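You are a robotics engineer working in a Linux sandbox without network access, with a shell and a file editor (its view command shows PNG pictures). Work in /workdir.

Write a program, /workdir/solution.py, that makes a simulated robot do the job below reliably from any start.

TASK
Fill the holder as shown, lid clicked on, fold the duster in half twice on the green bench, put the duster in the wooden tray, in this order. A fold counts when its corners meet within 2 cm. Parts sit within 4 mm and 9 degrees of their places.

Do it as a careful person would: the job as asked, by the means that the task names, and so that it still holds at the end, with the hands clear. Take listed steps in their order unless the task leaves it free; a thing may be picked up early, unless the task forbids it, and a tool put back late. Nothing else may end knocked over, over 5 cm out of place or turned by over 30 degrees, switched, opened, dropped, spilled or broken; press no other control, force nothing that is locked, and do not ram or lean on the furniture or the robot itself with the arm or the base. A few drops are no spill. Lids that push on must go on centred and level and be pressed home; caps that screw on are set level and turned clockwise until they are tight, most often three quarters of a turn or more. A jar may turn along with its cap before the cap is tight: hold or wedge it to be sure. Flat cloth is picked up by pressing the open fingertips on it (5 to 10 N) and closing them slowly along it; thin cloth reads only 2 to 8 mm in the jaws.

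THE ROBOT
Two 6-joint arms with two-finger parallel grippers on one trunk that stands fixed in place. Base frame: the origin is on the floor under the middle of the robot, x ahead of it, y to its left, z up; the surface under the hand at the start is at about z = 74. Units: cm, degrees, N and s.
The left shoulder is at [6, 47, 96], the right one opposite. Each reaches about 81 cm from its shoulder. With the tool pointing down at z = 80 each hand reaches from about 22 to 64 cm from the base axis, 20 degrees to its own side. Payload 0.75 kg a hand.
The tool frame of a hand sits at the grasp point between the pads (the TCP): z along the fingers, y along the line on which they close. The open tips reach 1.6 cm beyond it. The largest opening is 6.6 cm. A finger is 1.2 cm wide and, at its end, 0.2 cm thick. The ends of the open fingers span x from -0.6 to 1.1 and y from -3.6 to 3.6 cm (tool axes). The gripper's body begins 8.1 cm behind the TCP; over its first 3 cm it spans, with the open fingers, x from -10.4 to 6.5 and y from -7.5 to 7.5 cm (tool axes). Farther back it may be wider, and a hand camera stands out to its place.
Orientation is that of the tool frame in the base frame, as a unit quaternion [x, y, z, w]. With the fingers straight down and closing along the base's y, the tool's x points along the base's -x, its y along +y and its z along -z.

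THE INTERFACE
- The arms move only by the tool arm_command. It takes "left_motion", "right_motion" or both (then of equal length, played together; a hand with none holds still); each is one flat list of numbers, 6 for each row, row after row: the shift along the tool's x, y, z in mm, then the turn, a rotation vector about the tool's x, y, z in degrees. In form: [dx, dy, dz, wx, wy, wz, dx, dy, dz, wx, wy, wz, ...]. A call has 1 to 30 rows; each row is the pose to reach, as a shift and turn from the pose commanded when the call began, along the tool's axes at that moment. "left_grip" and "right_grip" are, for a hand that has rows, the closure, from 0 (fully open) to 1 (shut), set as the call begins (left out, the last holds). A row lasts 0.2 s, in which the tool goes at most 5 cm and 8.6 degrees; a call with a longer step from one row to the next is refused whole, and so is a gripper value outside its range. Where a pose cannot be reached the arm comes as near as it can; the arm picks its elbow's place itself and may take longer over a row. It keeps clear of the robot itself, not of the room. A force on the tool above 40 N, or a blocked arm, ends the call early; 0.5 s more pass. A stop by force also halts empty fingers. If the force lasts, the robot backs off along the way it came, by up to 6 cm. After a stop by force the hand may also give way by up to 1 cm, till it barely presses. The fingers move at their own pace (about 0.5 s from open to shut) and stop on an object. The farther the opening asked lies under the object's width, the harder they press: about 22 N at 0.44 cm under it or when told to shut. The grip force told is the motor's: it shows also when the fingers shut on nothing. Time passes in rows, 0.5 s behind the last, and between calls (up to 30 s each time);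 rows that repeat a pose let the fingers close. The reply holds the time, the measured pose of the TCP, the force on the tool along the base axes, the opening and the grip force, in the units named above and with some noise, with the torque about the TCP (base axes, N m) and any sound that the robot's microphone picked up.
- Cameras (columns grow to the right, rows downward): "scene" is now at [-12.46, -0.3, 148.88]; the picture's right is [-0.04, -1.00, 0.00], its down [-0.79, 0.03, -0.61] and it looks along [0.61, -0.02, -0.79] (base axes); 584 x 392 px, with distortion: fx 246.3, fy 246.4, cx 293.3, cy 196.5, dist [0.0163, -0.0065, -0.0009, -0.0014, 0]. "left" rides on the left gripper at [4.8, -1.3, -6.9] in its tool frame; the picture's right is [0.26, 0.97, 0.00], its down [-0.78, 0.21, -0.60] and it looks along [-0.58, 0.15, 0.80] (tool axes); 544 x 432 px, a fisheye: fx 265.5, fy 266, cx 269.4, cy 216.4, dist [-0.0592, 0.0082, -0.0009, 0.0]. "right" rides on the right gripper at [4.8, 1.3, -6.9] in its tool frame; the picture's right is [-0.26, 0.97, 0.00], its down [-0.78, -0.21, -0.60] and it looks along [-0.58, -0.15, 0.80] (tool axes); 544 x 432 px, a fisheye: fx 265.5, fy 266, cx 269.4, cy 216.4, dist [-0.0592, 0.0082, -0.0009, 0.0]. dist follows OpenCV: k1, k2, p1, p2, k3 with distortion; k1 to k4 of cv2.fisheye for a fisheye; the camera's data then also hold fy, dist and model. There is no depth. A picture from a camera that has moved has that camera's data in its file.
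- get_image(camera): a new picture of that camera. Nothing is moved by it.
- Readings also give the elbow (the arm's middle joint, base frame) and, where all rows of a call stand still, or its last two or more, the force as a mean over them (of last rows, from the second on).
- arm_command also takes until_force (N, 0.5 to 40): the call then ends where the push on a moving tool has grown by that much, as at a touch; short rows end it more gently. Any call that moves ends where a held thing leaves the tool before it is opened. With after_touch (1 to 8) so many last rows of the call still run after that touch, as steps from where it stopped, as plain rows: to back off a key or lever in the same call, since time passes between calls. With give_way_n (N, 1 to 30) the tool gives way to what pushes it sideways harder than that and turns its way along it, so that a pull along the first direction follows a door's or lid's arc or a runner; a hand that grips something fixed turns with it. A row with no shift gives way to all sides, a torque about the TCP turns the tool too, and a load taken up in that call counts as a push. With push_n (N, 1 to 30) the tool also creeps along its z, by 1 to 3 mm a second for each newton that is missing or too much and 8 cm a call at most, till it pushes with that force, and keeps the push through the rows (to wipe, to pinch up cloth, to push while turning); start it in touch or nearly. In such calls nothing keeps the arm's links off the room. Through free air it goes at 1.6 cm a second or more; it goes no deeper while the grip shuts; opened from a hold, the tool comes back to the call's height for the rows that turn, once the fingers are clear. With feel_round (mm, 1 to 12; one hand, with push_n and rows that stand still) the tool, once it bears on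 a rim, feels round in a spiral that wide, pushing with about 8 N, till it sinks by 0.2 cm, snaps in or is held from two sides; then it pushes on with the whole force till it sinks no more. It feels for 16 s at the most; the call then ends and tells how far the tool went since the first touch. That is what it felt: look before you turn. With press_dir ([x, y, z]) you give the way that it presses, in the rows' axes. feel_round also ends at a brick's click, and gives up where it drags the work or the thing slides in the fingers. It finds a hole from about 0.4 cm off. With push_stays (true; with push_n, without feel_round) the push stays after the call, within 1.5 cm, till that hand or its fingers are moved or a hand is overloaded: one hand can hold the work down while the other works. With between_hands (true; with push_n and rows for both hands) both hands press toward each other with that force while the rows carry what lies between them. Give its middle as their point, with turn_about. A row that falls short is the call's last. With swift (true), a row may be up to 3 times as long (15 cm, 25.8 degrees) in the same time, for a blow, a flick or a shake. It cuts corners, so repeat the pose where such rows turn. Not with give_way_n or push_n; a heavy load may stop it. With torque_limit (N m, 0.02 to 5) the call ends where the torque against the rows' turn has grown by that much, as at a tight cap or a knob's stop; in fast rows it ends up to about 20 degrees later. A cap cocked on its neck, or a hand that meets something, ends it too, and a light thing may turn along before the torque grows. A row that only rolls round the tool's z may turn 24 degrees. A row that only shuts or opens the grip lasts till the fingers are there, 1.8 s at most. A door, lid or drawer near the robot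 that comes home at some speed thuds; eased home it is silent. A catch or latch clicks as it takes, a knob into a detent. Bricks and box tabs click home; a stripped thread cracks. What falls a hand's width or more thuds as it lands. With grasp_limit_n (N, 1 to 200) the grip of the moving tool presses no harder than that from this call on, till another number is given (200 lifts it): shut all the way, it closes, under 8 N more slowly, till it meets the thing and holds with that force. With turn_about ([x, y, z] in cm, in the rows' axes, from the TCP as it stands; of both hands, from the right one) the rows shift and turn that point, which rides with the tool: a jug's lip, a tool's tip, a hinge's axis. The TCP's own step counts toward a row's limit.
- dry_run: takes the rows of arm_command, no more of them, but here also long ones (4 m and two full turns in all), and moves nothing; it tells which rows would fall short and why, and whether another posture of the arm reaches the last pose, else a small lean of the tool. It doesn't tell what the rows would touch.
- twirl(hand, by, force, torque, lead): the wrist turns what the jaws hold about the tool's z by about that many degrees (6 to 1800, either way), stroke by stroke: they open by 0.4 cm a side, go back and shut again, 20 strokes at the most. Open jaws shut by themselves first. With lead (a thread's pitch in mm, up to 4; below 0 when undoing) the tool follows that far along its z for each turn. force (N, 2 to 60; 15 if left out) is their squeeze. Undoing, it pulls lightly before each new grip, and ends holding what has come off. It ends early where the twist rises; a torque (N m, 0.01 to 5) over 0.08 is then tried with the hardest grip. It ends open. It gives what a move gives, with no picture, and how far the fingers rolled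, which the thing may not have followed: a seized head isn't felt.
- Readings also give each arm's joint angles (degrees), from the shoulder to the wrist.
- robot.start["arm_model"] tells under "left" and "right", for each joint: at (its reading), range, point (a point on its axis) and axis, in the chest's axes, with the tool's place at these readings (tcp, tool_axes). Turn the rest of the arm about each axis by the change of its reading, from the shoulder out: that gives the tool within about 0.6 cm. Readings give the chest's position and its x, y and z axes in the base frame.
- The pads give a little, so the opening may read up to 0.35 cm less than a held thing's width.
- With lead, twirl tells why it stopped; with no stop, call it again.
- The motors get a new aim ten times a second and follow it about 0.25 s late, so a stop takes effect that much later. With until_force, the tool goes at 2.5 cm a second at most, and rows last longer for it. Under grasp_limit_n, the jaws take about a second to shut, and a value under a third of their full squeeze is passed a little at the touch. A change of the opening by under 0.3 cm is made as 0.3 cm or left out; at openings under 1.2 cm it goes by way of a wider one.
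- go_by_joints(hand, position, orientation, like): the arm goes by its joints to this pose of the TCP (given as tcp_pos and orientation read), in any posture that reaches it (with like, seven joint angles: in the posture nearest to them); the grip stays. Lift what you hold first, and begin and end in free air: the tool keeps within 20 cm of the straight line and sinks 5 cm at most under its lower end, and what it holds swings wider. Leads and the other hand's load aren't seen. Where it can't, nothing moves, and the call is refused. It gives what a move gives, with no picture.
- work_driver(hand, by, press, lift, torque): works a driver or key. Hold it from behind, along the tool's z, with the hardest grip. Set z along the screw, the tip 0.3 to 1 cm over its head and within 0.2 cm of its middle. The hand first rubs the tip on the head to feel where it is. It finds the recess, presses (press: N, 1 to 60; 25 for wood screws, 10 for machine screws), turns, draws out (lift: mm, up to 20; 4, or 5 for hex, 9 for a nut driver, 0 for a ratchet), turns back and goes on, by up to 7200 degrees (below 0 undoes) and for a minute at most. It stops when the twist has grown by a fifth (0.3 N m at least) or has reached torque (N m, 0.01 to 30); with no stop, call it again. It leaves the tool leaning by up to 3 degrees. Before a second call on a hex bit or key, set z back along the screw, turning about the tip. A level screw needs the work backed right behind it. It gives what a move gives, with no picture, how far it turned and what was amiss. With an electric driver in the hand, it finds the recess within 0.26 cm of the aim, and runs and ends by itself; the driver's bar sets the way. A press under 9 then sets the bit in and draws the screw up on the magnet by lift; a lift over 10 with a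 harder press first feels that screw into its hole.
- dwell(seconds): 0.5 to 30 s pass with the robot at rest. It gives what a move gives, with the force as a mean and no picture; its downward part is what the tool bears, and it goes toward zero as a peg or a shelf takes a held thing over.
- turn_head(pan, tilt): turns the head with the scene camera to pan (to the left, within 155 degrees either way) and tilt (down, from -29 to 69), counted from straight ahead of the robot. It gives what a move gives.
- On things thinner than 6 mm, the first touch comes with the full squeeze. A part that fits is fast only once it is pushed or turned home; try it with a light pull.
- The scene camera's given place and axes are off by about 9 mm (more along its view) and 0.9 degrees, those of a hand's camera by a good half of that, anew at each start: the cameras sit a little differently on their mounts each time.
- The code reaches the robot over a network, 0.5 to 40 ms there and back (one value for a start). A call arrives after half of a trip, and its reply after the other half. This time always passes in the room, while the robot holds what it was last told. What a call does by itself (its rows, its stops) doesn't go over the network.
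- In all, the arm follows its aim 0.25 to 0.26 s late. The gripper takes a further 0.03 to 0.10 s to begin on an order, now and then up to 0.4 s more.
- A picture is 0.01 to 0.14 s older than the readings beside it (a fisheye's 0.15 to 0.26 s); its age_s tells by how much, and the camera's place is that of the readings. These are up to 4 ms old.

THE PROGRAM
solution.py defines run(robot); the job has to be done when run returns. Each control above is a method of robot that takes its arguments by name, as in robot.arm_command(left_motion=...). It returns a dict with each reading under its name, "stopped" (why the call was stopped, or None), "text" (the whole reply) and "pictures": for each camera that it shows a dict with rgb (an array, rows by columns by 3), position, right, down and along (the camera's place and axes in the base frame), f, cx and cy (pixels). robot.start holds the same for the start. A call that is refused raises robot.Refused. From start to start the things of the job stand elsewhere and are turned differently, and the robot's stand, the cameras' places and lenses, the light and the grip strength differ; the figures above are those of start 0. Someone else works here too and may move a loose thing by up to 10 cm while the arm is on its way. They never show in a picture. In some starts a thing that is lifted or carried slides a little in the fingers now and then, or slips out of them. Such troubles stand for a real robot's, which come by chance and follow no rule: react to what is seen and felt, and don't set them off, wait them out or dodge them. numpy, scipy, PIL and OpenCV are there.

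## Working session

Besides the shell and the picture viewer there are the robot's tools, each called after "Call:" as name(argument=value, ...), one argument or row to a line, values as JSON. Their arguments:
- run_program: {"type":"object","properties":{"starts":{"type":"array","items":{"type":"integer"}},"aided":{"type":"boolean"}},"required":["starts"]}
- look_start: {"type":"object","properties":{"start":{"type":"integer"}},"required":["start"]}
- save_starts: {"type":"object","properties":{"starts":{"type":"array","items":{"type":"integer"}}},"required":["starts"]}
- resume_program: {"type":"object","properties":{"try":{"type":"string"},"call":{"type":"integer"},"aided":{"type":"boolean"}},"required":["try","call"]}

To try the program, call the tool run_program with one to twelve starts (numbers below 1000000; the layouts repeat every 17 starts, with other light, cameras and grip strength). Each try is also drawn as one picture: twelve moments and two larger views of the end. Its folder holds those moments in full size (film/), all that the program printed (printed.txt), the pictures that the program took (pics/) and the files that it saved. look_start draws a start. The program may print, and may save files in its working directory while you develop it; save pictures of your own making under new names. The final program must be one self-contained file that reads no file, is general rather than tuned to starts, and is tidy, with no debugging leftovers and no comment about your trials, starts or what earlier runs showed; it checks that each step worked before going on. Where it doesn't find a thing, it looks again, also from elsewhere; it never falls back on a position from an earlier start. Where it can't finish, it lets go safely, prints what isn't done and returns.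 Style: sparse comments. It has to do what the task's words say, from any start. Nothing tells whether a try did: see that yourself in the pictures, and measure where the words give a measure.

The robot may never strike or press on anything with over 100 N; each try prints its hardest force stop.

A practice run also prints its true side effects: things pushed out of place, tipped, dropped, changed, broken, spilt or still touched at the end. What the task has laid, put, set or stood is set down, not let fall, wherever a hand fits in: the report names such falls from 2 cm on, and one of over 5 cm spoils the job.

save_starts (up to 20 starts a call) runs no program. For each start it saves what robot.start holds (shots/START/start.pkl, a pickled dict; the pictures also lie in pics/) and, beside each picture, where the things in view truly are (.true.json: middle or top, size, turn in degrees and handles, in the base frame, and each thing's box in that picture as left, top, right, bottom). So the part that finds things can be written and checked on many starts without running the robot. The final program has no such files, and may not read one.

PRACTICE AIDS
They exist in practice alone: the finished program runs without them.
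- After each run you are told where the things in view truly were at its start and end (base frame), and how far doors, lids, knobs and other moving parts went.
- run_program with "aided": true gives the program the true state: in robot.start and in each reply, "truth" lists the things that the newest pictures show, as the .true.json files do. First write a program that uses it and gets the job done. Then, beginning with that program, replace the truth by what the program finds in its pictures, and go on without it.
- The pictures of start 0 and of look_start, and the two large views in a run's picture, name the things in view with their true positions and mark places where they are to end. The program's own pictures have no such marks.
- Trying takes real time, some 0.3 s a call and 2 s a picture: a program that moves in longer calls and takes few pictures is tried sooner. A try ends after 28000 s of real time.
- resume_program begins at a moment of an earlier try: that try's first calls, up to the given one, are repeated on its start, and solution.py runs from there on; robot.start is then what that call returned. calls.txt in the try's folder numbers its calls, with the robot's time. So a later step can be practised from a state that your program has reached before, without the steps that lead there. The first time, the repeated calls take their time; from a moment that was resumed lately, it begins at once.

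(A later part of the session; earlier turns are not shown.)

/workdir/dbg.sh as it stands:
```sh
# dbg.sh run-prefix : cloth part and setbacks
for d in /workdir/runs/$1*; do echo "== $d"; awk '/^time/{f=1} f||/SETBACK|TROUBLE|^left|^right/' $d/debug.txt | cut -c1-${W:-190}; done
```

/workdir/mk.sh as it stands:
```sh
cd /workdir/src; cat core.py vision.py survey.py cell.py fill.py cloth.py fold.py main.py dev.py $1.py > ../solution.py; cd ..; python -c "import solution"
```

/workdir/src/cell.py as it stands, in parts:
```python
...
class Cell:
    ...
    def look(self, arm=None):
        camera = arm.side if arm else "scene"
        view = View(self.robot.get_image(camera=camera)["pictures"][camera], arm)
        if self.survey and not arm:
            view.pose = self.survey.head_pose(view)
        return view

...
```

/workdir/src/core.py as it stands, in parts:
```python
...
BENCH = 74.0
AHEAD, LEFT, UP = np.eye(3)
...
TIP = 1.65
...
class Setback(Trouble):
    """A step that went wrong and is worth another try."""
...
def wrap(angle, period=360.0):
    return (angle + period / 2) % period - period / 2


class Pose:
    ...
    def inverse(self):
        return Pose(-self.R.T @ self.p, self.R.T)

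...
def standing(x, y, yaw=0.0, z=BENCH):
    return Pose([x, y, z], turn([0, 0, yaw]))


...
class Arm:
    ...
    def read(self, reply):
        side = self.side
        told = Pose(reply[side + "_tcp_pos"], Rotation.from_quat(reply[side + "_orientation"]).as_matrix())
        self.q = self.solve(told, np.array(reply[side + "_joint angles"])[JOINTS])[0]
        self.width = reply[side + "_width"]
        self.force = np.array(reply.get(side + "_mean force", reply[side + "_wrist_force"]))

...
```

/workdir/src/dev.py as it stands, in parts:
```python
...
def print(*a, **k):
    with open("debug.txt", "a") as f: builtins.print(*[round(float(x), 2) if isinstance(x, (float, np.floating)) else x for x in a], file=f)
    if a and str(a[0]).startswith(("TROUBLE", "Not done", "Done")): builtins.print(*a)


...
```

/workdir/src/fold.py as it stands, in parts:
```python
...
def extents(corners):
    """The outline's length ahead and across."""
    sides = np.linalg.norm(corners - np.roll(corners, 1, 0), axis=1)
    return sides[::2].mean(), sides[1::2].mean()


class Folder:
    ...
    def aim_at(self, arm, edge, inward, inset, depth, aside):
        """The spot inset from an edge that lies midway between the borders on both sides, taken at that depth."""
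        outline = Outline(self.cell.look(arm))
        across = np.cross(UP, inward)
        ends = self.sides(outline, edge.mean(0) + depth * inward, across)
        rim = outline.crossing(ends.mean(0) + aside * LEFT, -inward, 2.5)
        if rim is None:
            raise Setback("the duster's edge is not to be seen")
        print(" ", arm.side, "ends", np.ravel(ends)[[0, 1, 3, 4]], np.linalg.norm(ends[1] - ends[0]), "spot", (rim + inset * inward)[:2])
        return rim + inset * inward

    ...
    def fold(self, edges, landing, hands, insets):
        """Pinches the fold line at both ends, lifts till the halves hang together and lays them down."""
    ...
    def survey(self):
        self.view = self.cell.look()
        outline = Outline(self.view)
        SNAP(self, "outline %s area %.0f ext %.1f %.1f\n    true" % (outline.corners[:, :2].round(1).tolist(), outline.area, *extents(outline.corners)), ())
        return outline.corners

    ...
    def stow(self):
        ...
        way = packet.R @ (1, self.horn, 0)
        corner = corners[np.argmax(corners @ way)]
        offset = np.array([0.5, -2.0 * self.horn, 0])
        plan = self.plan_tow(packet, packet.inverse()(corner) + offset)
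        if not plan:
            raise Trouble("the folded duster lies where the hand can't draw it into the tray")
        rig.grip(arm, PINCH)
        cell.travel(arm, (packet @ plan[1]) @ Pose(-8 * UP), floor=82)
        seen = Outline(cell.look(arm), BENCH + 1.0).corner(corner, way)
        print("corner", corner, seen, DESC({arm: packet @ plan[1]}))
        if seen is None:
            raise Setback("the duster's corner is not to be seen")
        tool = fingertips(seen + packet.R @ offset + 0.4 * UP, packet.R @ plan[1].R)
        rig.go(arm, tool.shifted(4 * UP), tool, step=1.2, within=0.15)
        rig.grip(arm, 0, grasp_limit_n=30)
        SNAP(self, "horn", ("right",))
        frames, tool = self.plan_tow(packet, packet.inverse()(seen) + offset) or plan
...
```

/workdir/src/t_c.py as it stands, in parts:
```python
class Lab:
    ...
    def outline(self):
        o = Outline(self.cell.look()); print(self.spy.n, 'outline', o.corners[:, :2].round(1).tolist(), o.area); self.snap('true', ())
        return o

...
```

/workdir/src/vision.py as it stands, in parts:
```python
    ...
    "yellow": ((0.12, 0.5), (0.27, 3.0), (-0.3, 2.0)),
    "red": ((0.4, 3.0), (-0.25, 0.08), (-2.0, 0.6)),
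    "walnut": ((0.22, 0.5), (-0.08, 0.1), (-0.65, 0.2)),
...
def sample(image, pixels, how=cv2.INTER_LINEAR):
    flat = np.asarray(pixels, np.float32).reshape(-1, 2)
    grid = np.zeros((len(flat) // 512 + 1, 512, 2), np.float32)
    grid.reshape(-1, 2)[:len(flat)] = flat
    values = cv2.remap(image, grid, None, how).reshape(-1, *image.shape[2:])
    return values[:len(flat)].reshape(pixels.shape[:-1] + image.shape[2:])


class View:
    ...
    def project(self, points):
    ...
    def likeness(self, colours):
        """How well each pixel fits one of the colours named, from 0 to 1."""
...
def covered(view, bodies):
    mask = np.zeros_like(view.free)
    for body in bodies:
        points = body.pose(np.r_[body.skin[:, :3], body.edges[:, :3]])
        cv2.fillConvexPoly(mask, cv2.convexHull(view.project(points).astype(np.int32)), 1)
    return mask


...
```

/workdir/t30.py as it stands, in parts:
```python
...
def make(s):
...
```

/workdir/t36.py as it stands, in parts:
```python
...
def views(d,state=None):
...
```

```bash
cd /workdir && cat src/fill.py; cat t25.py t36.py t30.py
```

```text
# ---------------------------------------------------------------- filling the holder

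FLOOR = 1.0
LID_SEAT = 3.2
CONTACT = np.array([0.3, 0.0, TIP - 0.4])
# How high above its foot each part is gripped, and the opening that this reads.
GRIPS = {"tin": (3.1, 5.1), "lid": (0.8, 5.6), "bottle": (4.8, 3.5), "brush": (7.3, 2.15),
         "pale stick": (5.4, 1.5), "dark stick": (5.4, 1.5)}
LEANS = [0] + [sign * angle for angle in (12, 22, 30, 38, 45, 52, 60, 70, 90) for sign in (1, -1)]
OVERVIEW = [(-8, 0, 26, 0, -20), (-10, 12, 22, -20, -10), (-20, 0, 20, 0, 0), (-10, -12, 22, 20, -10)]


def opening(part, releasing=False):
    return min(OPEN, GRIPS[part.name][1] + (0.7 if releasing and part.symmetry else 1.8))


def grasp(part, pose, axes):
    """The tool pose that grips the part at pose, with the tool's axes given in the part's frame."""
    raised = max(0.0, 1.05 - part.radius) if is_lying(pose) else 0.0
    return (pose @ Pose(GRIPS[part.name][0] * UP - axes @ CONTACT, axes)).shifted(raised * UP)


def backed_off(part, tool, share=1.0):
    """The tool drawn back from its grip till it is clear of the part."""
    return tool.shifted(-share * (part.height - GRIPS[part.name][0] + 2.5) * tool.R[:, 2])


def holding(part, pose, rise):
    """The tool pose that holds the part at rise above pose."""
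    return pose.shifted(rise * UP) @ part.held.inverse()


class Filler:
    def __init__(self, cell):
        self.cell, self.rig, self.arm = cell, cell.rig, cell.rig.left
        self.tin, self.lid = cell.parts[:2]
        self.loose = list(cell.parts)
        self.views = []

    def seat(self, part, holder, entering=False):
        """The part's place; a stick enters tipped a little, which keeps the fingers off the brush."""
        if part is self.lid:
            return holder @ self.cell.holder.pose.inverse() @ self.tin.pose.shifted(LID_SEAT * UP)
        x, y, _ = Holder.sockets[part.name]
        return holder @ Pose([x, y, FLOOR], turn([3.0 if entering and part.symmetry else 0, 0, 0]))

    # ------------------------------------------------------------ planning

    def best_axes(self, part, pose, width, lean, liked):
        """The room left and the tool's axes in the part's frame, for the best grip at pose with this lean."""
        points, choices = hand_points(width), [(-9, -9, 0)]
        beneath = self.tin if part is self.lid and self.tin not in self.loose and pose.p[2] > BENCH + 3 else None
        for yaw in range(0, 360, 90 if part.symmetry else 10):
            tool = grasp(part, pose, downward(yaw, lean))
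            clear = backed_off(part, tool)
            if abs(tool.R[2, 1]) > (0.25 if part.symmetry else 0.09) or tool.R[2, 2] > -0.3:
                continue
            if all(self.arm.posture(step, easy=True) is not None for step in (tool, tool.shifted(4 * UP), clear.at_height(HEADROOM))):
                way = [tool, tool.shifted(3.5 * UP)] + line(tool, clear, 1.3) + line(clear, clear.at_height(HEADROOM), 2.0)
                room = min(self.cell.clearance(way, points, part, beneath), 4 * (tool(points)[:, 2].min() - BENCH) + 0.3)
                choices.append((min(room, 1.2) - abs(wrap(heading(tool.R[:, 1]) - 90 - liked)) / 300, room, yaw))
        _, room, yaw = max(choices)
        return room, downward(yaw, lean)

    def plan(self, part, start, goal):
        """The tool's axes for the grip and the part's spin at the goal, leaning no more than need be."""
        best, choice = 0.1, None
        for lean in LEANS:
            room, taking = self.best_axes(part, start, opening(part), lean, 40)
            if room > best:
                spare, leaving = self.best_axes(part, goal, opening(part, True), lean, heading(self.cell.holder.pose.R[:, 1]))
                if min(room, spare + 0.4) > best:
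                    best, choice = min(room, spare + 0.4), (taking, Pose(R=leaving @ taking.T))
                    print("  plan", lean, spare, room, heading(-(start.R @ taking)[:, 0]), heading(-leaving[:, 0]))
            if best > 0.55:
                break
        return choice

    def free_spots(self, part):
        """Places on the bare bench, well inside the arm's reach, the roomiest first."""
        spots = lattice((26, 60), self.cell.holder.pose.p[1] + np.array([-20, 25]), [BENCH], 2.0)
        spots = spots[np.abs(np.linalg.norm((spots - self.arm.shoulder)[:, :2], axis=1) - 43) < 9]
        around = spots[:, None] + 5 * ring(12)[0]
        green = np.max([sample(view.likeness("green"), view.project(around)) for view in self.views], 0).mean(1)
        room = np.min([body.depth_outside(body.pose.inverse()(spots + UP)) for body in self.cell.bodies(part)], 0)
        merit = np.minimum(room, 14) - 30 * (1 - green)
        for _ in range(3):
            if merit.max() > 3:
                spot = spots[merit.argmax()]
                merit[np.linalg.norm(spots - spot, axis=1) < 8] = 0
                yield spot

    def staging(self, part, seat):
        """A pose on the bench that the part can be brought to, and seated from, and the plan to bring it there."""
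        spots = list(self.free_spots(part))
        goals = [Pose(spot) for spot in spots]
        if is_lying(part.pose):
            goals += [lying(part, spot, heading(self.arm.shoulder - spot) + yaw) for yaw in (0, 45, -45, 90, -90) for spot in spots]
        for goal in goals:
            plan = self.plan(part, part.pose, goal)
            if plan and (any(self.plan(part, goal, Pose(spot)) for spot in spots) if is_lying(goal) else self.plan(part, goal, seat)):
                return goal, plan
        raise Setback(f"there is no room for the hand at the {part.name}")

    # ------------------------------------------------------------ seeing

    def find_parts(self, views):
        self.views = views
        for part in self.loose:
            part.pose = None
        for part in self.loose:
            self.cell.locate(part, views)

    def overview(self):
        return [self.cell.vantage(self.arm, self.cell.holder.pose.p + row[:3], *row[3:]) for row in OVERVIEW]

    def holder_in(self, view):
        """Where the holder is as this view has it."""
        cell, known = self.cell, self.cell.holder.pose
        fit = Fit(cell.holder, [view], known, [0.3] * 6, (6, 4, 2.5, 2), cell.bodies(cell.holder, cell.leaflet),
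                  known.inverse()(view.pose.p))
        return fit.pose if fit.support > 0.5 else known

    def measure(self, part):
        """Takes a picture, and from it how the part lies in the fingers if that has changed."""
        view = self.cell.look(self.arm)
        known, grip = view.tool @ part.held, part.held.inverse()(CONTACT)
        support = Fit(part, [view], known, [1e-3] * 6, (2,)).support
        if support < 0.75 * part.support:
            spread = [0.3] * 3 + [5] * 3
            fit = best_fit(Fit(part, [view], known, spread, reaches, pivot=grip) for reaches in ((8, 5, 3, 2, 2), (4, 3, 2, 2)))
            print("    refit", support, fit.support, fit.expected)
            if fit.support > max(support + 0.15, 0.5) or part.support > 1:
                part.held, part.support = view.tool.inverse() @ fit.pose, fit.support
        part.pose = view.tool @ part.held
        print("  measure %.2f" % support, "held", part.held.p, (part.pose.R[:2, 2] * 57.3), DEV(self, part))
        return view

    def sits(self, part, views):
        """Whether the views show the part in its place; if so, that is taken as its pose."""
        cell = self.cell
        seat = self.seat(part, self.holder_in(views[0]) if len(views) == 1 else cell.holder.pose)
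        spread = [0.3, 0.3, 0.5, 3, 3, 4 if part.symmetry else 0.01]
        others = cell.bodies(part, cell.leaflet)
        fit = best_fit(Fit(part, views, seat, spread, reaches, others) for reaches in ((8, 5, 3, 2, 2), (3, 2, 2)))
        miss = fit.pose.p - seat.p
        print("  seated", part.name, fit.support, miss, fit.pose.R[:2, 2] * 57.3, DEV(self, part))
        if fit.support < 0.45 or np.abs(miss).max() > 0.6 or fit.pose.R[2, 2] < 0.99:
            return False
        part.pose = self.seat(part, cell.holder.pose).shifted(np.clip(miss, -0.12, 0.12) * (1, 1, 0))
        return True

    # ------------------------------------------------------------ handling

    def check_hold(self, part, reply=None):
        part.last_seen = (self.arm.pose @ part.held).p
        if abs(self.arm.width - GRIPS[part.name][1]) > 0.35 or reply and reply["stopped"]:
            raise Setback(f"the {part.name} is not held as it should be")

    def let_go(self, part):
        arm = self.arm
        self.rig.grip(arm, max(opening(part, True), min(arm.width + 0.7, OPEN)))
        for goal in (backed_off(part, arm.pose), arm.pose.shifted(6 * UP + 2 * unit(arm.shoulder - arm.pose.p))):
            if arm.posture(goal, arm.q) is not None:
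                return self.rig.go(arm, goal, step=1.5)

    def pick(self, part, axes, wary):
        cell, arm, rig = self.cell, self.arm, self.rig
        rig.grip(arm, opening(part))
        cell.travel(arm, backed_off(part, grasp(part, part.pose, axes)).at_height(HEADROOM))
        for share in (0.85, 0.0, 0.0):
            view = cell.look(arm)
            others = [other for other in self.loose if other is not part and other.pose]
            part.pose = cell.refine(part, [view], part.pose)[1]
            if part.pose is None or wary and cell.missing(others, view):
                raise Setback("the parts no longer stand where they stood")
            goal = backed_off(part, grasp(part, part.pose, axes), share)
            if rig.go(arm, goal, within=0.15, step=1.5, until_force=12)["stopped"]:
                raise Setback(f"the hand met something on its way to the {part.name}")
        rig.grip(arm, 0, grasp_limit_n=20)
        part.held, part.support = arm.pose.inverse() @ part.pose, np.inf
        print("  width", arm.width, "held", part.held.p)
        self.check_hold(part)
        self.check_hold(part, rig.go(arm, arm.pose.shifted(1.5 * UP), step=1.0))
        self.measure(part)

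    def lower(self, part, pose):
        """Lowers the part toward pose till it touches, and tells how far above it that is."""
        # The lid is only laid on here; it is pressed home with the fingertips.
        rise = 0.2 if part is self.lid and pose.p[2] > BENCH + 3 else -0.4
        self.rig.go(self.arm, holding(part, pose, rise), step=0.15, until_force=6)
        self.check_hold(part)
        return (self.arm.pose @ part.held).p[2] - pose.p[2]

    def set_down(self, part, pose):
        self.check_hold(part, self.cell.travel(self.arm, holding(part, pose, 2.0), part, 0))
        self.measure(part)
        self.check_hold(part, self.rig.go(self.arm, holding(part, pose, 1.0), within=0.2))
        self.lower(part, pose)
        self.let_go(part)

    def insert(self, part, spin):
        cell, arm, rig = self.cell, self.arm, self.rig
        depth = self.tin.height - LID_SEAT if part is self.lid else Holder.height - FLOOR

        def see_seat():
            return self.seat(part, self.holder_in(self.measure(part)), True) @ spin

        self.check_hold(part, cell.travel(arm, holding(part, self.seat(part, cell.holder.pose, True) @ spin, depth + 2.0), part, 0))
        for attempt in range(4):
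            seat = see_seat()
            for tries in range(8):
                self.check_hold(part, rig.go(arm, holding(part, seat, depth + 0.45)))
                seat = see_seat()
                miss = part.pose.p - seat.p
                print("    off", miss)
                if np.hypot(*miss[:2]) < 0.1 + 0.015 * tries and miss[2] < depth + 0.75:
                    break
            if self.lower(part, seat) > 0.45:
                rig.push(arm, 6, 5, feel_round=4)
                print("  felt", (arm.pose @ part.held).p - seat.p, arm.force)
            if see_seat().p[2] + 0.45 > part.pose.p[2]:
                return self.let_go(part)
            rig.go(arm, arm.pose.shifted(1.2 * UP))
        raise Setback(f"the {part.name} does not go in")

    def press_lid(self):
        arm, rig = self.arm, self.rig
        R = arm.pose.R
        touch = Pose(self.lid.pose.p + self.lid.height * UP - R @ (CONTACT[0], 0, TIP), R)
        rig.grip(arm, 0)
        rig.go(arm, touch.shifted(1.2 * UP), within=0.2)
        early, rig.heard = rig.heard, ""
        rig.go(arm, touch.shifted(-0.6 * UP), step=0.15, until_force=6)
        for force in (14, 22, 30):
            rig.push(arm, force, 10)
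            print("  pushed", force, arm.force, arm.pose.p - touch.p, DEV(self, self.lid))
            if "snap" in rig.heard:
                break
        rig.go(arm, touch.shifted(3.0 * UP), step=1.0)
        if "snap" not in early + rig.heard:
            raise Setback("the lid has not clicked on")

    def install(self, part, wary):
        if part.pose is None:
            raise Setback(f"the {part.name} is not to be seen")
        seat = self.seat(part, self.cell.holder.pose, True)
        plan = None if is_lying(part.pose) else self.plan(part, part.pose, seat)
        if not plan:
            goal, (axes, spin) = self.staging(part, seat)
            print("  staging", goal.p, goal.R[:, 2])
            self.pick(part, axes, wary)
            self.set_down(part, goal @ spin)
            raise Setback(f"the {part.name} has to be taken anew")
        self.pick(part, plan[0], wary)
        self.rig.heard = ""
        self.insert(part, plan[1])
        if not self.sits(part, [self.cell.look(self.arm)]):
            raise Setback(f"the {part.name} is not in its place")
        if part is self.lid:
            self.press_lid()

    def fill(self, views):
        cell, arm = self.cell, self.arm
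        self.find_parts(views)
        setbacks = 0
        while self.loose:
            part = self.loose[0]
            print(part.name, "#", cell.robot.n)
            try:
                self.install(part, setbacks == 0)
                self.loose.remove(part)
                setbacks = 0
            except Setback as setback:
                print("  SETBACK", setback, "#", cell.robot.n, arm.width)
                setbacks += 1
                if setbacks > 7:
                    raise
                if arm.pose.p[2] < HEADROOM - 1:
                    self.let_go(part)
                self.rig.grip(arm, OPEN)
                part.pose = None
                self.find_parts(self.overview())
        views = self.overview()
        for part in cell.parts:
            self.sits(part, views)
import os; os.environ['MODS']='core vision survey cell fill cloth'
from lib import *
import lib,builtins
lib.print=lambda *a,**k:None
from multiprocessing import Pool
def build(d):
    """replays the calibration run with the present code, without planning"""
    r=Replay(d); cell=Cell(r); cell.take_stock(); L,R=cell.rig.arms
    ns=[n+1 for n in range(r.n,len(r.log)) if r.log[n][0]=='get_image']
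    rs=[n for n in ns if r.log[n-1][1]['camera']=='right']; ls=[n for n in ns if r.log[n-1][1]['camera']=='left']
    views={}; sup=[]
    for group,body in ((rs[:6],cell.tray),(ls[:6],cell.holder),(rs[6:],cell.holder),(ls[6:],cell.tray)):
        for i,n in enumerate(group):
            v=views[n]=view_at(cell,n); f=cell.survey.sight(v,body,rough=i<3)
            sup.append(f.support if f else 0)
            if f: cell.survey.solve()
    for v in views.values(): v.refresh()
    return cell,[views[n] for n in ls[:6]],view_at(cell,ns[-1]),sup
def one(d):
    s=int(d.split('start')[1]); T=truth(s); cell,views,head,sup=build(d)
    b=T['green bench_top']['top']; t=T.get('wooden tray_top') or T.get('wooden tray')
    out='%d holder %s %.2f'%(s,cell.holder.pose.p[:2]-[b[0]-10,b[1]+34],wrap(heading(cell.holder.pose.R[:,0]),180))
    if t: out+=' tray %s'%(cell.tray.pose.p[:2]-(t.get('top') or t['centre'])[:2])
    out+=' sizes %s lost %s'%(cell.survey.sizes.round(0).astype(int),[i for i,x in enumerate(sup) if x==0])
    e=(Outline(head).corners-T['duster']['own_corners'])[:,:2]
    out+=' cloth %s max %.1f'%(e.mean(0),np.abs(e-e.mean(0)).max())
    if 'parts' in sys.argv:
        f=Filler(cell); f.find_parts(views)
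        out+='\n     '+' '.join('%s:%s'%(p.name[:4],'NONE' if p.pose is None else '%.1f'%np.linalg.norm(p.pose(p.height/2*UP)-T[NAMES[p.name]]['centre'])) for p in cell.parts if NAMES[p.name] in T)
    return out
if __name__=='__main__':
    import glob
    with Pool(2) as P:
        for o in P.imap(one,sorted(glob.glob('runs/024_*'))): builtins.print(o)
import pickle,numpy as np,sys,cv2,solution
from solution import *
from builtins import print
def views(d,state=None):
    D=pickle.load(open(d+'/log.pkl','rb'))
    class Fake: pass
    S=D['state'] or pickle.load(open(d+'/filled.pkl','rb'))
    spy=Fake(); spy.start=D['start']; cell=load_state(spy,S)
    for i,(n,kw,r) in enumerate(D['log']):
        if n=='get_image':
            c=kw['camera']; arm={'left':cell.rig.left,'right':cell.rig.right}.get(c)
            def mk():
                v=View(r['pictures'][c],arm)
                if not arm: v.pose=cell.survey.head_pose(v)
                return v
            yield i+1,c,mk,r,cell
        elif 'left_tcp_pos' in r:
            for a in cell.rig.arms: a.read(r)
if __name__=='__main__':
  o=[]
  for d,ns in (('runs/044_start13',(264,286,300,301,310,311)),('runs/043_start14',(9,36,39)),('runs/044_start4',(213,234,243))):
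    for n,c,mk,r,cell in views(d):
        if n in ns:
            v=mk(); t=v.tones
            im=np.dstack([np.clip(t[...,1]*160,0,255),np.clip(t[...,1]*160,0,255)*0+v.likeness('yellow')*255,np.clip(t[...,0]*400,0,255)]).astype(np.uint8)
            y=(v.likeness('yellow')>0.5)&(t[...,1]>0.45)&(v.free>0)
            print(d[-8:],n,c,np.percentile(t[y],[5,50,95],axis=0).T.round(2).tolist())
            g=np.clip((t[...,1]-0.6*t[...,0])*200+40,0,255).astype(np.uint8)
            o.append(cv2.resize(cv2.applyColorMap(g,cv2.COLORMAP_TURBO),(340,270)))
  cv2.imwrite('pics/a.png',np.vstack([np.hstack(o[i:i+4]) for i in range(0,12,4)]))
import pickle,numpy as np,json,glob,time,sys
import solution
from solution import *
from builtins import print
solution.print=lambda *a,**k:None
class Fake:
    def __init__(s,st): s.start=st
def make(s):
    st=pickle.load(open(f'shots/{s}/start.pkl','rb'))
    T=json.load(open(glob.glob(f'shots/{s}/pics/*scene*.true.json')[0])); T=T.get('things',T) if isinstance(T,dict) else T
    D={t['name']:t for t in T}; c=Cell(Fake(st)); b=[t['top'] for t in T if t['name']=='green bench'][0]
    v=View(st['pictures']['scene'])
    c.holder.pose=standing(b[0]-10,b[1]+34)
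    t=D['wooden tray']; c.tray.pose=standing(*(t.get('centre') or t['top'])[:2],t['yaw'])
    for p in c.parts:
        x,y,_=Holder.sockets.get(p.name,Holder.sockets['tin']); p.pose=c.holder.pose@Pose([x,y,1 if p.name!='lid' else 4.2])
    f=Folder(c); f.view=v; f.side=34.3; edge=c.holder.pose.p[0]-31
    def is_free(frame,xs,ys):
        spots=frame(lattice(xs,ys,[0.],1.)); return spots[:,0].min()>edge+0.3 and c.clearance([Pose(1.5*UP)],spots)>0.8
    f.is_free=is_free
    C=np.array(D['duster']['own_corners']); C[:,2]=74
    return f,c,C
if __name__=='__main__':
  for s in ([int(a) for a in sys.argv[1:]] or range(17)):
    f,c,C=make(s); t0=time.time()
    try:
        sh,l,h=f.plan_first(C); half=17.15; t1=time.time()
        e,l2,h2=f.plan_second(*(l([[dx,half,0],[dx,-half,0]]) for dx in (0.5,half)))
        q=8.57; fr,tool=f.plan_tow(l2@Pose(q*AHEAD),e*LEFT*(q-2)+(q-1.5)*AHEAD)
        print(s,c.holder.pose.p[:2],'shift',sh[:2],'land',l.p[:2],DESC(h),'| horn',e,l2.p[:2],DESC(h2),'tow',DESC({0:tool}),round(heading(fr[-1].R[:,0])),'%.0fs'%(t1-t0))
    except Trouble as e: print(s,c.holder.pose.p[:2],e,'%.0fs'%(time.time()-t0))
```

```bash
cd /workdir && cp src/cloth.py src/cloth_old.py && cat > src/cloth.py <<'EOF'


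# ---------------------------------------------------------------- the duster

FINGERTIP = np.array([0.3, 0.0, TIP])
STIFFNESS = 700.0


class Outline:
    """The duster's border as one view shows it, taken as lying at the height z."""

    def __init__(self, view, others, z=BENCH + 0.15):
        spacing = 0.125 if view.arm else 0.25
        xs, ys = np.arange(12, 90, spacing), np.arange(-76, 42, spacing)
        grid = np.dstack([*np.meshgrid(xs, ys), np.full((len(ys), len(xs)), z)])
        pixels = view.project(grid)
        seen = sample(view.free & (1 - covered(view, others)), pixels, cv2.INTER_NEAREST)
        yellow = seen * sample(view.tones @ np.float32([-0.6, 1, 0]), pixels)
        sure = (yellow > 0.27) & (sample(view.likeness("yellow"), pixels) > 0.5)
        mask = cv2.morphologyEx((yellow > 0.15).astype(np.uint8), cv2.MORPH_OPEN, np.ones((3, 3), np.uint8))
        count, labels = cv2.connectedComponents(mask)
        votes = np.bincount(labels[sure & (mask > 0)], minlength=count)
        if votes.max() * spacing ** 2 < 15:
            raise Setback("the duster is not to be seen")
        mask = (votes > (0.05 if view.arm else 0.99) * votes.max())[labels].astype(np.uint8)
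        contours = cv2.findContours(mask, cv2.RETR_EXTERNAL, cv2.CHAIN_APPROX_NONE)[0]
        columns, rows = np.vstack(contours)[:, 0].T
        self.points = grid[rows, columns] * (1, 1, 0) + BENCH * UP
        self.clear = cv2.erode(seen, np.ones((7, 7), np.uint8))[rows, columns] > 0
        self.area = sum(cv2.contourArea(contour) for contour in contours) * spacing ** 2
        centre, _, angle = cv2.minAreaRect(self.points[:, :2].astype(np.float32))
        local = standing(*centre, wrap(angle, 90)).inverse()(self.points)
        # Near left, near right, far right, far left.
        self.corners = self.points[[np.argmax(local @ (x, y, 0)) for x, y in ((-1, 1), (-1, -1), (1, -1), (1, 1))]]

    def corner(self, guess, way, reach=5.0):
        """The border's farthest point along way, near guess; None where it is hidden."""
        near = np.flatnonzero(np.linalg.norm(self.points - guess, axis=1) < reach)
        if len(near):
            best = near[np.argmax(self.points[near] @ way)]
            if self.clear[best] and np.linalg.norm(self.points[best] - guess) < reach - 0.3:
                return self.points[best]

    def crossing(self, origin, way, width=1.5):
        """Where a ray from a point inside leaves the border for good; None where that is hidden."""
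        rays = self.points - origin
        along = rays @ way
        near = (np.abs(np.cross(rays, way)[:, 2]) < width) & (along > 0)
        if near.any():
            near &= self.clear & (along > along[near].max() - 1.5)
        return origin + way * np.median(along[near]) if near.sum() > 3 else None


def fingertips(spot, R):
    return Pose(spot - R @ FINGERTIP, R)
EOF
python - <<'EOF'
import re
p='/workdir/src/fold.py'; s=open(p).read()
s=s.replace("Outline(self.cell.look(arm))","Outline(self.cell.look(arm), self.cell.parts)").replace("Outline(self.view)","Outline(self.view, self.cell.parts)").replace("Outline(cell.look(arm), BENCH + 1.0)","Outline(cell.look(arm), cell.parts, BENCH + 1.0)")
open(p,'w').write(s)
EOF
sed -i 's/Outline(self.cell.look())/Outline(self.cell.look(), self.cell.parts)/' src/t_c.py
sh mk.sh t_all
cat > t37.py <<'EOF'
from t36 import *
o=[]
for d,ns in (('runs/044_start13',(264,274,275,286,300,301,310,311)),('runs/043_start14',(9,36,39)),('runs/044_start4',(213,223,224,234,243))):
    for n,c,mk,r,cell in views(d):
        if n in ns or (d.endswith('t13') and n>300):
            v=mk(); im=r['pictures'][c]['rgb'][...,::-1].copy()
            try:
                O=Outline(v,cell.parts)
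                px=v.project(O.points+0.15*UP).round().astype(int)
                for p,cl in zip(px,O.clear): cv2.circle(im,tuple(map(int,p)),1,(255,0,0) if cl else (0,0,255),-1)
            except Setback as e: print(n,e)
            cv2.putText(im,'%s %d'%(d[-2:],n),(10,30),0,1,(255,255,255),2)
            o.append(cv2.resize(im,(380,300)))
o+= [o[0]*0]*(-len(o)%4)
cv2.imwrite('pics/a.png',np.vstack([np.hstack(o[i:i+4]) for i in range(0,len(o),4)]))
EOF
python t37.py; sh dbg.sh 044_start13
```

```text
== /workdir/runs/044_start13
right 8 [ 0.9   0.12 -0.1  -1.73  0.06  0.14] [0.4 0.8 0.6 0.4 0.5 0.9 1.  0.8 1.  6.5]
left 7 [-0.94 -0.03 -0.34  3.49 -1.2  -2.45] [0.4 0.5 0.6 0.4 0.5 0.9 1.  0.8 1.2 6.5 1.5 1.  0.8 1.  1.6 1.2 0.4]
  SETBACK the tin is not held as it should be # 53 0.0
  SETBACK the parts no longer stand where they stood # 92 6.6
time 434.23
264 outline [[27.8, 23.2], [25.5, -10.8], [59.0, -13.2], [61.2, 20.2]] area 1183 ext 33.6 33.8
    true [[26.9,23.7],[25.1,-10.6],[59.2,-13.1],[61.0,21.2]] top 74.2 w 2.21 6.6 pairs 34.2 all 49.0
landings [array([29.5,  3.5]), array([29.5,  5. ]), array([29.5,  6.5])]
plan [0. 0. 0.] [29.5  3.5 74. ] [(-94, 0), (86, 0)]
  left ends [27.5  20.38 61.55 18.11] 34.13 spot [44.52 19.16]
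  right ends [ 59.59 -10.65  25.56  -8.38] 34.11 spot [ 42.51 -10.41]
   bear 1 [0.01 0.11 0.12] tilt 0.08 F [-1.17  1.6  10.33]
   bear 1 [-0.03 -0.07  0.03] tilt -0.12 F [1.06 0.43 7.52]
280 pinched [[29.2,23.7],[27.0,-10.6],[56.9,-13.1],[58.9,21.2]] top 75.6 w 0.3 0.23 pairs 30.0 all 46.1
  halves [array([14.38, 14.71]), array([14.82, 14.65])]
  halves [array([12.09, 12.62]), array([12.57,  1.41])]
288 hanging [[21.4,22.0,76.8],[21.4,-12.4,76.7],[21.7,-13.0,76.8],[21.5,21.2,77.1]] top 93.6 w 0.2 0.23 pairs 0.9 all 35.0
295 outline [[29.2, 21.0], [30.0, -13.2], [46.8, -13.0], [46.8, 20.5]] area 611 ext 17.1 33.9
    true [[28.9,21.9,74.2],[29.1,-12.5,74.2],[29.4,-13.0],[29.5,21.2]] top 75.5 w 3.3 3.33 pairs 0.9 all 34.9
plan 1 [29.62  2.   74.  ] [(0, 0), (0, 25)]
  left ends [ 40.37  20.75  40.13 -13.01] 33.76 spot [43.57  3.75]
  right ends [ 31.5  -13.12  31.75  21.5 ] 34.63 spot [29.83  3.85]
   bear 0 [0.01 0.09 0.14] tilt 0.11 F [-0.97  0.42  6.98]
   bear 0 [0.07 0.08 0.31] tilt 0.15 F [-1.19 -0.34  8.26]
308 pinched [[28.3,19.6,74.2],[28.9,-10.2,74.2],[29.1,-11.0],[29.0,19.2]] top 76.5 w 0.53 0.23 pairs 0.8 all 30.6
time 596.65
```

View /workdir/pics/a.png

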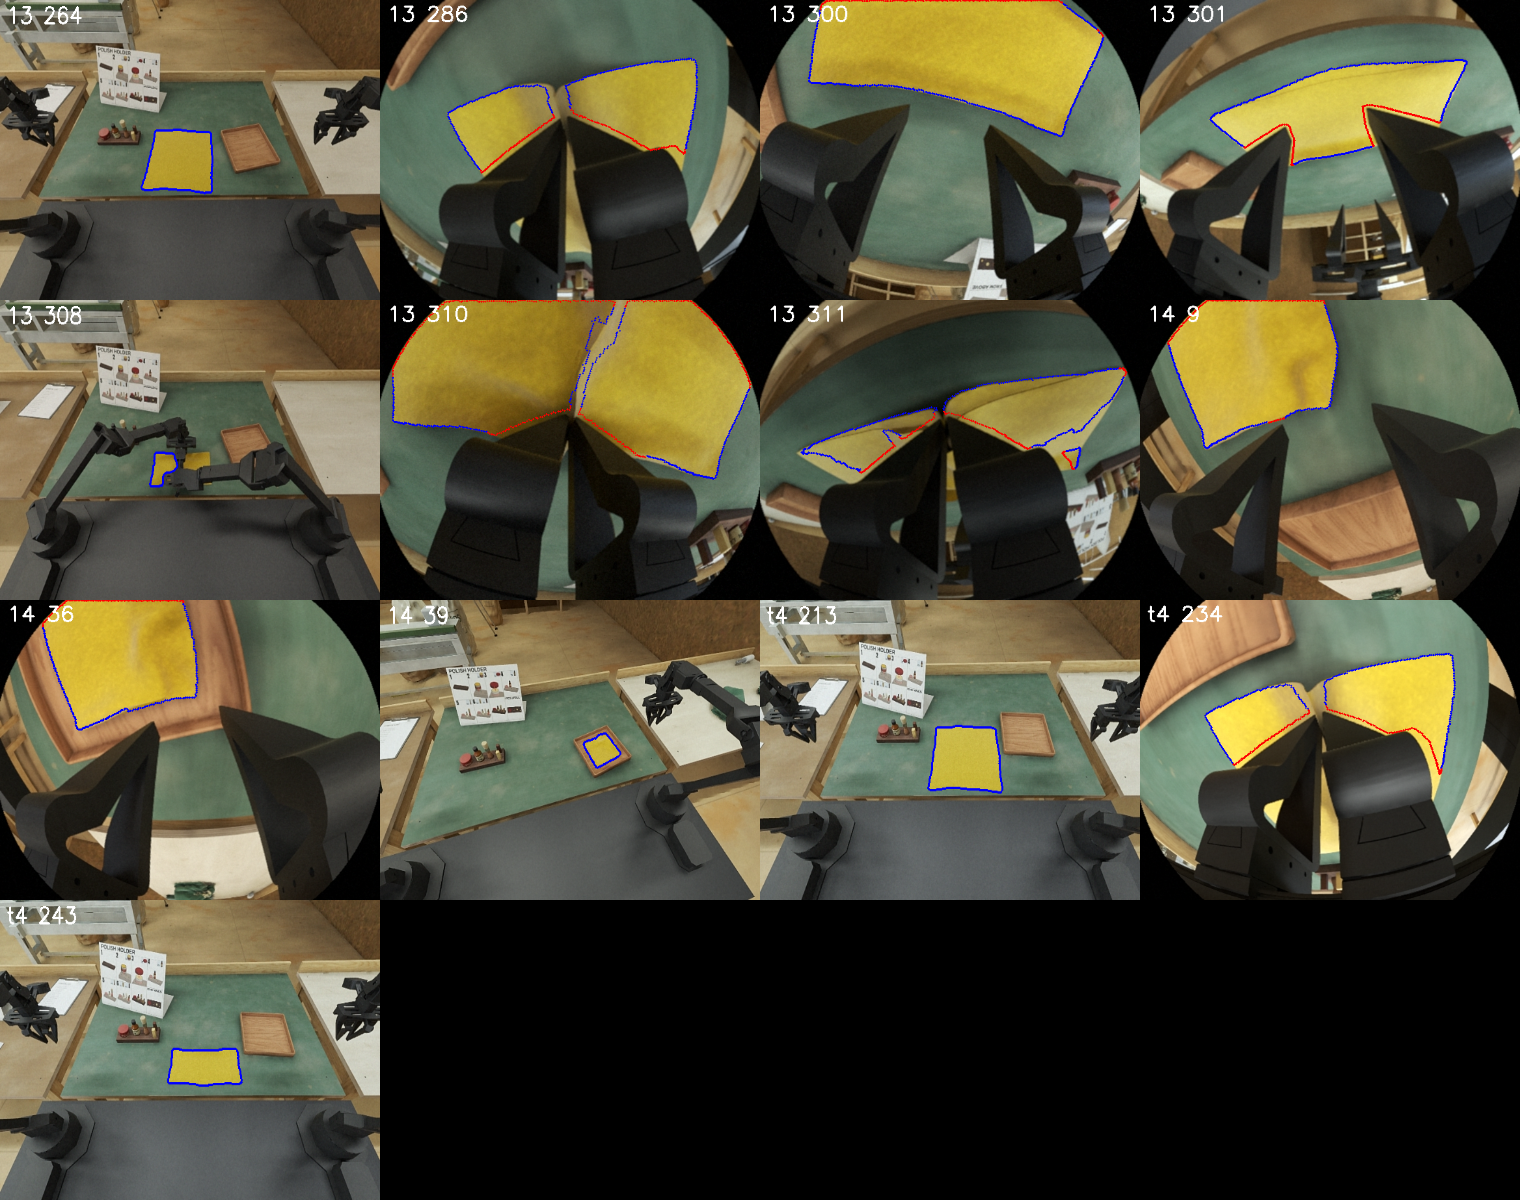

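```bash
cd /workdir && cat > t38.py <<'EOF'
from t36 import *
for n,c,mk,r,cell in views('runs/044_start13'):
    if n==311:
        v=mk(); t=v.tones
        for (x,y) in ((90,225),(110,238),(150,215),(130,200),(440,220),(460,190),(400,170),(300,100),(100,150),(30,290),(60,60),(480,250),(200,260)):
            print((x,y),t[y,x].round(2),r['pictures'][c]['rgb'][y,x], 'g %.2f'%(t[y,x,1]-0.6*t[y,x,0]))
    if n==310:
        v=mk(); t=v.tones
        for (x,y) in ((315,60),(300,110),(290,140),(200,100),(100,250)):
            print((x,y),t[y,x].round(2),r['pictures'][c]['rgb'][y,x], 'g %.2f'%(t[y,x,1]-0.6*t[y,x,0]))
EOF
python t38.py
```

```text
(315, 60) [0.3  0.28 0.34] [168 150  92] g 0.10
(300, 110) [0.3  0.39 0.4 ] [180 161  88] g 0.21
(290, 140) [0.31 0.33 0.37] [177 157  92] g 0.15
(200, 100) [0.38 0.96 0.22] [162 132  34] g 0.73
(100, 250) [ 0.19 -0.19 -0.89] [36 35 37] g -0.30
(90, 225) [0.24 0.27 0.4 ] [174 165 106] g 0.13
(110, 238) [0.25 0.28 0.38] [172 161 101] g 0.14
(150, 215) [0.28 0.44 0.27] [158 143  74] g 0.27
(130, 200) [0.26 0.47 0.35] [170 158  80] g 0.31
(440, 220) [0.26 0.41 0.38] [174 161  87] g 0.26
(460, 190) [0.24 0.28 0.43] [180 170 106] g 0.14
(400, 170) [0.3  0.5  0.23] [156 139  66] g 0.32
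(300, 100) [ 0.   -0.02 -0.51] [48 61 52] g -0.02
(100, 150) [-0.01 -0.01 -0.41] [53 67 57] g -0.00
(30, 290) [0.42 0.18 0.05] [147 114  79] g -0.07
(60, 60) [ 0.35  0.21 -0.06] [120 100  67] g -0.00
(480, 250) [ 0.42  0.09 -1.23] [31 22 14] g -0.16
(200, 260) [ 0.26  0.07 -1.28] [25 21 15] g -0.09
```

```bash
cd /workdir && python - <<'EOF'
p='src/cloth.py'; s=open(p).read()
s=s.replace('''        mask = cv2.morphologyEx((yellow > 0.15).astype(np.uint8), cv2.MORPH_OPEN, np.ones((3, 3), np.uint8))
''','''        mask = (yellow > 0.15) | (yellow > 0.07) & (sample(view.likeness("sheen"), pixels) > 0.5)
        mask = cv2.morphologyEx(mask.astype(np.uint8), cv2.MORPH_OPEN, np.ones((3, 3), np.uint8))
''')
open(p,'w').write(s)
p='src/vision.py'; s=open(p).read()
s=s.replace('''    "red": ((0.4''','''    "sheen": ((0.2, 0.3), (0.25, 0.5), (0.2, 2.0)),
    "red": ((0.4''')
open(p,'w').write(s)
EOF
sh mk.sh t_all; python t37.py
cat > t39.py <<'EOF'
from t30 import *
o=[]
for s in range(17):
    f,c,C=make(s); v=f.view
    O=Outline(v,[]); e=(O.corners-C)[:,:2]
    print(s,e.mean(0).round(1),np.abs(e-e.mean(0)).max().round(1),round(O.area),np.round(extents(O.corners),1),O.clear.mean().round(2))
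EOF
python t39.py
```

```text
0 [-3.2  0.7] 1.3 1090 [33.  32.8] 1.0
1 [-0.8  1.7] 0.6 1149 [34.4 33.8] 1.0
2 [-0.4 -2.1] 4.2 1031 [32.3 34.6] 1.0
3 [-2.2 -0.9] 1.9 1096 [32.3 32.9] 1.0
4 [ 0.2 -1.8] 0.7 1161 [34.  33.8] 1.0
5 [-0.2 -0.8] 0.8 1183 [34.3 33.5] 1.0
6 [-0.3  0. ] 1.1 1167 [35.2 33.6] 1.0
7 [ 1.6 -0.9] 0.7 1212 [34.8 33.5] 1.0
8 [ 0.9 -1.2] 0.4 1216 [34.6 34.1] 1.0
9 [2.8 2.4] 1.4 1242 [35.4 33.7] 1.0
10 [-1.   0.3] 0.6 1197 [34.4 33.9] 1.0
11 [0.5 0.8] 0.5 1209 [34.5 34. ] 1.0
12 [ 0.9 -0. ] 0.4 1213 [34.4 34.1] 1.0
13 [-1.4  0.8] 0.5 1160 [33.3 33.9] 1.0
14 [-0.6 -0. ] 0.6 1188 [34.5 34. ] 1.0
15 [-2.   0.4] 0.8 1095 [33.1 33.8] 1.0
16 [-1.2  0.2] 1.0 1134 [33.3 33.8] 1.0
```

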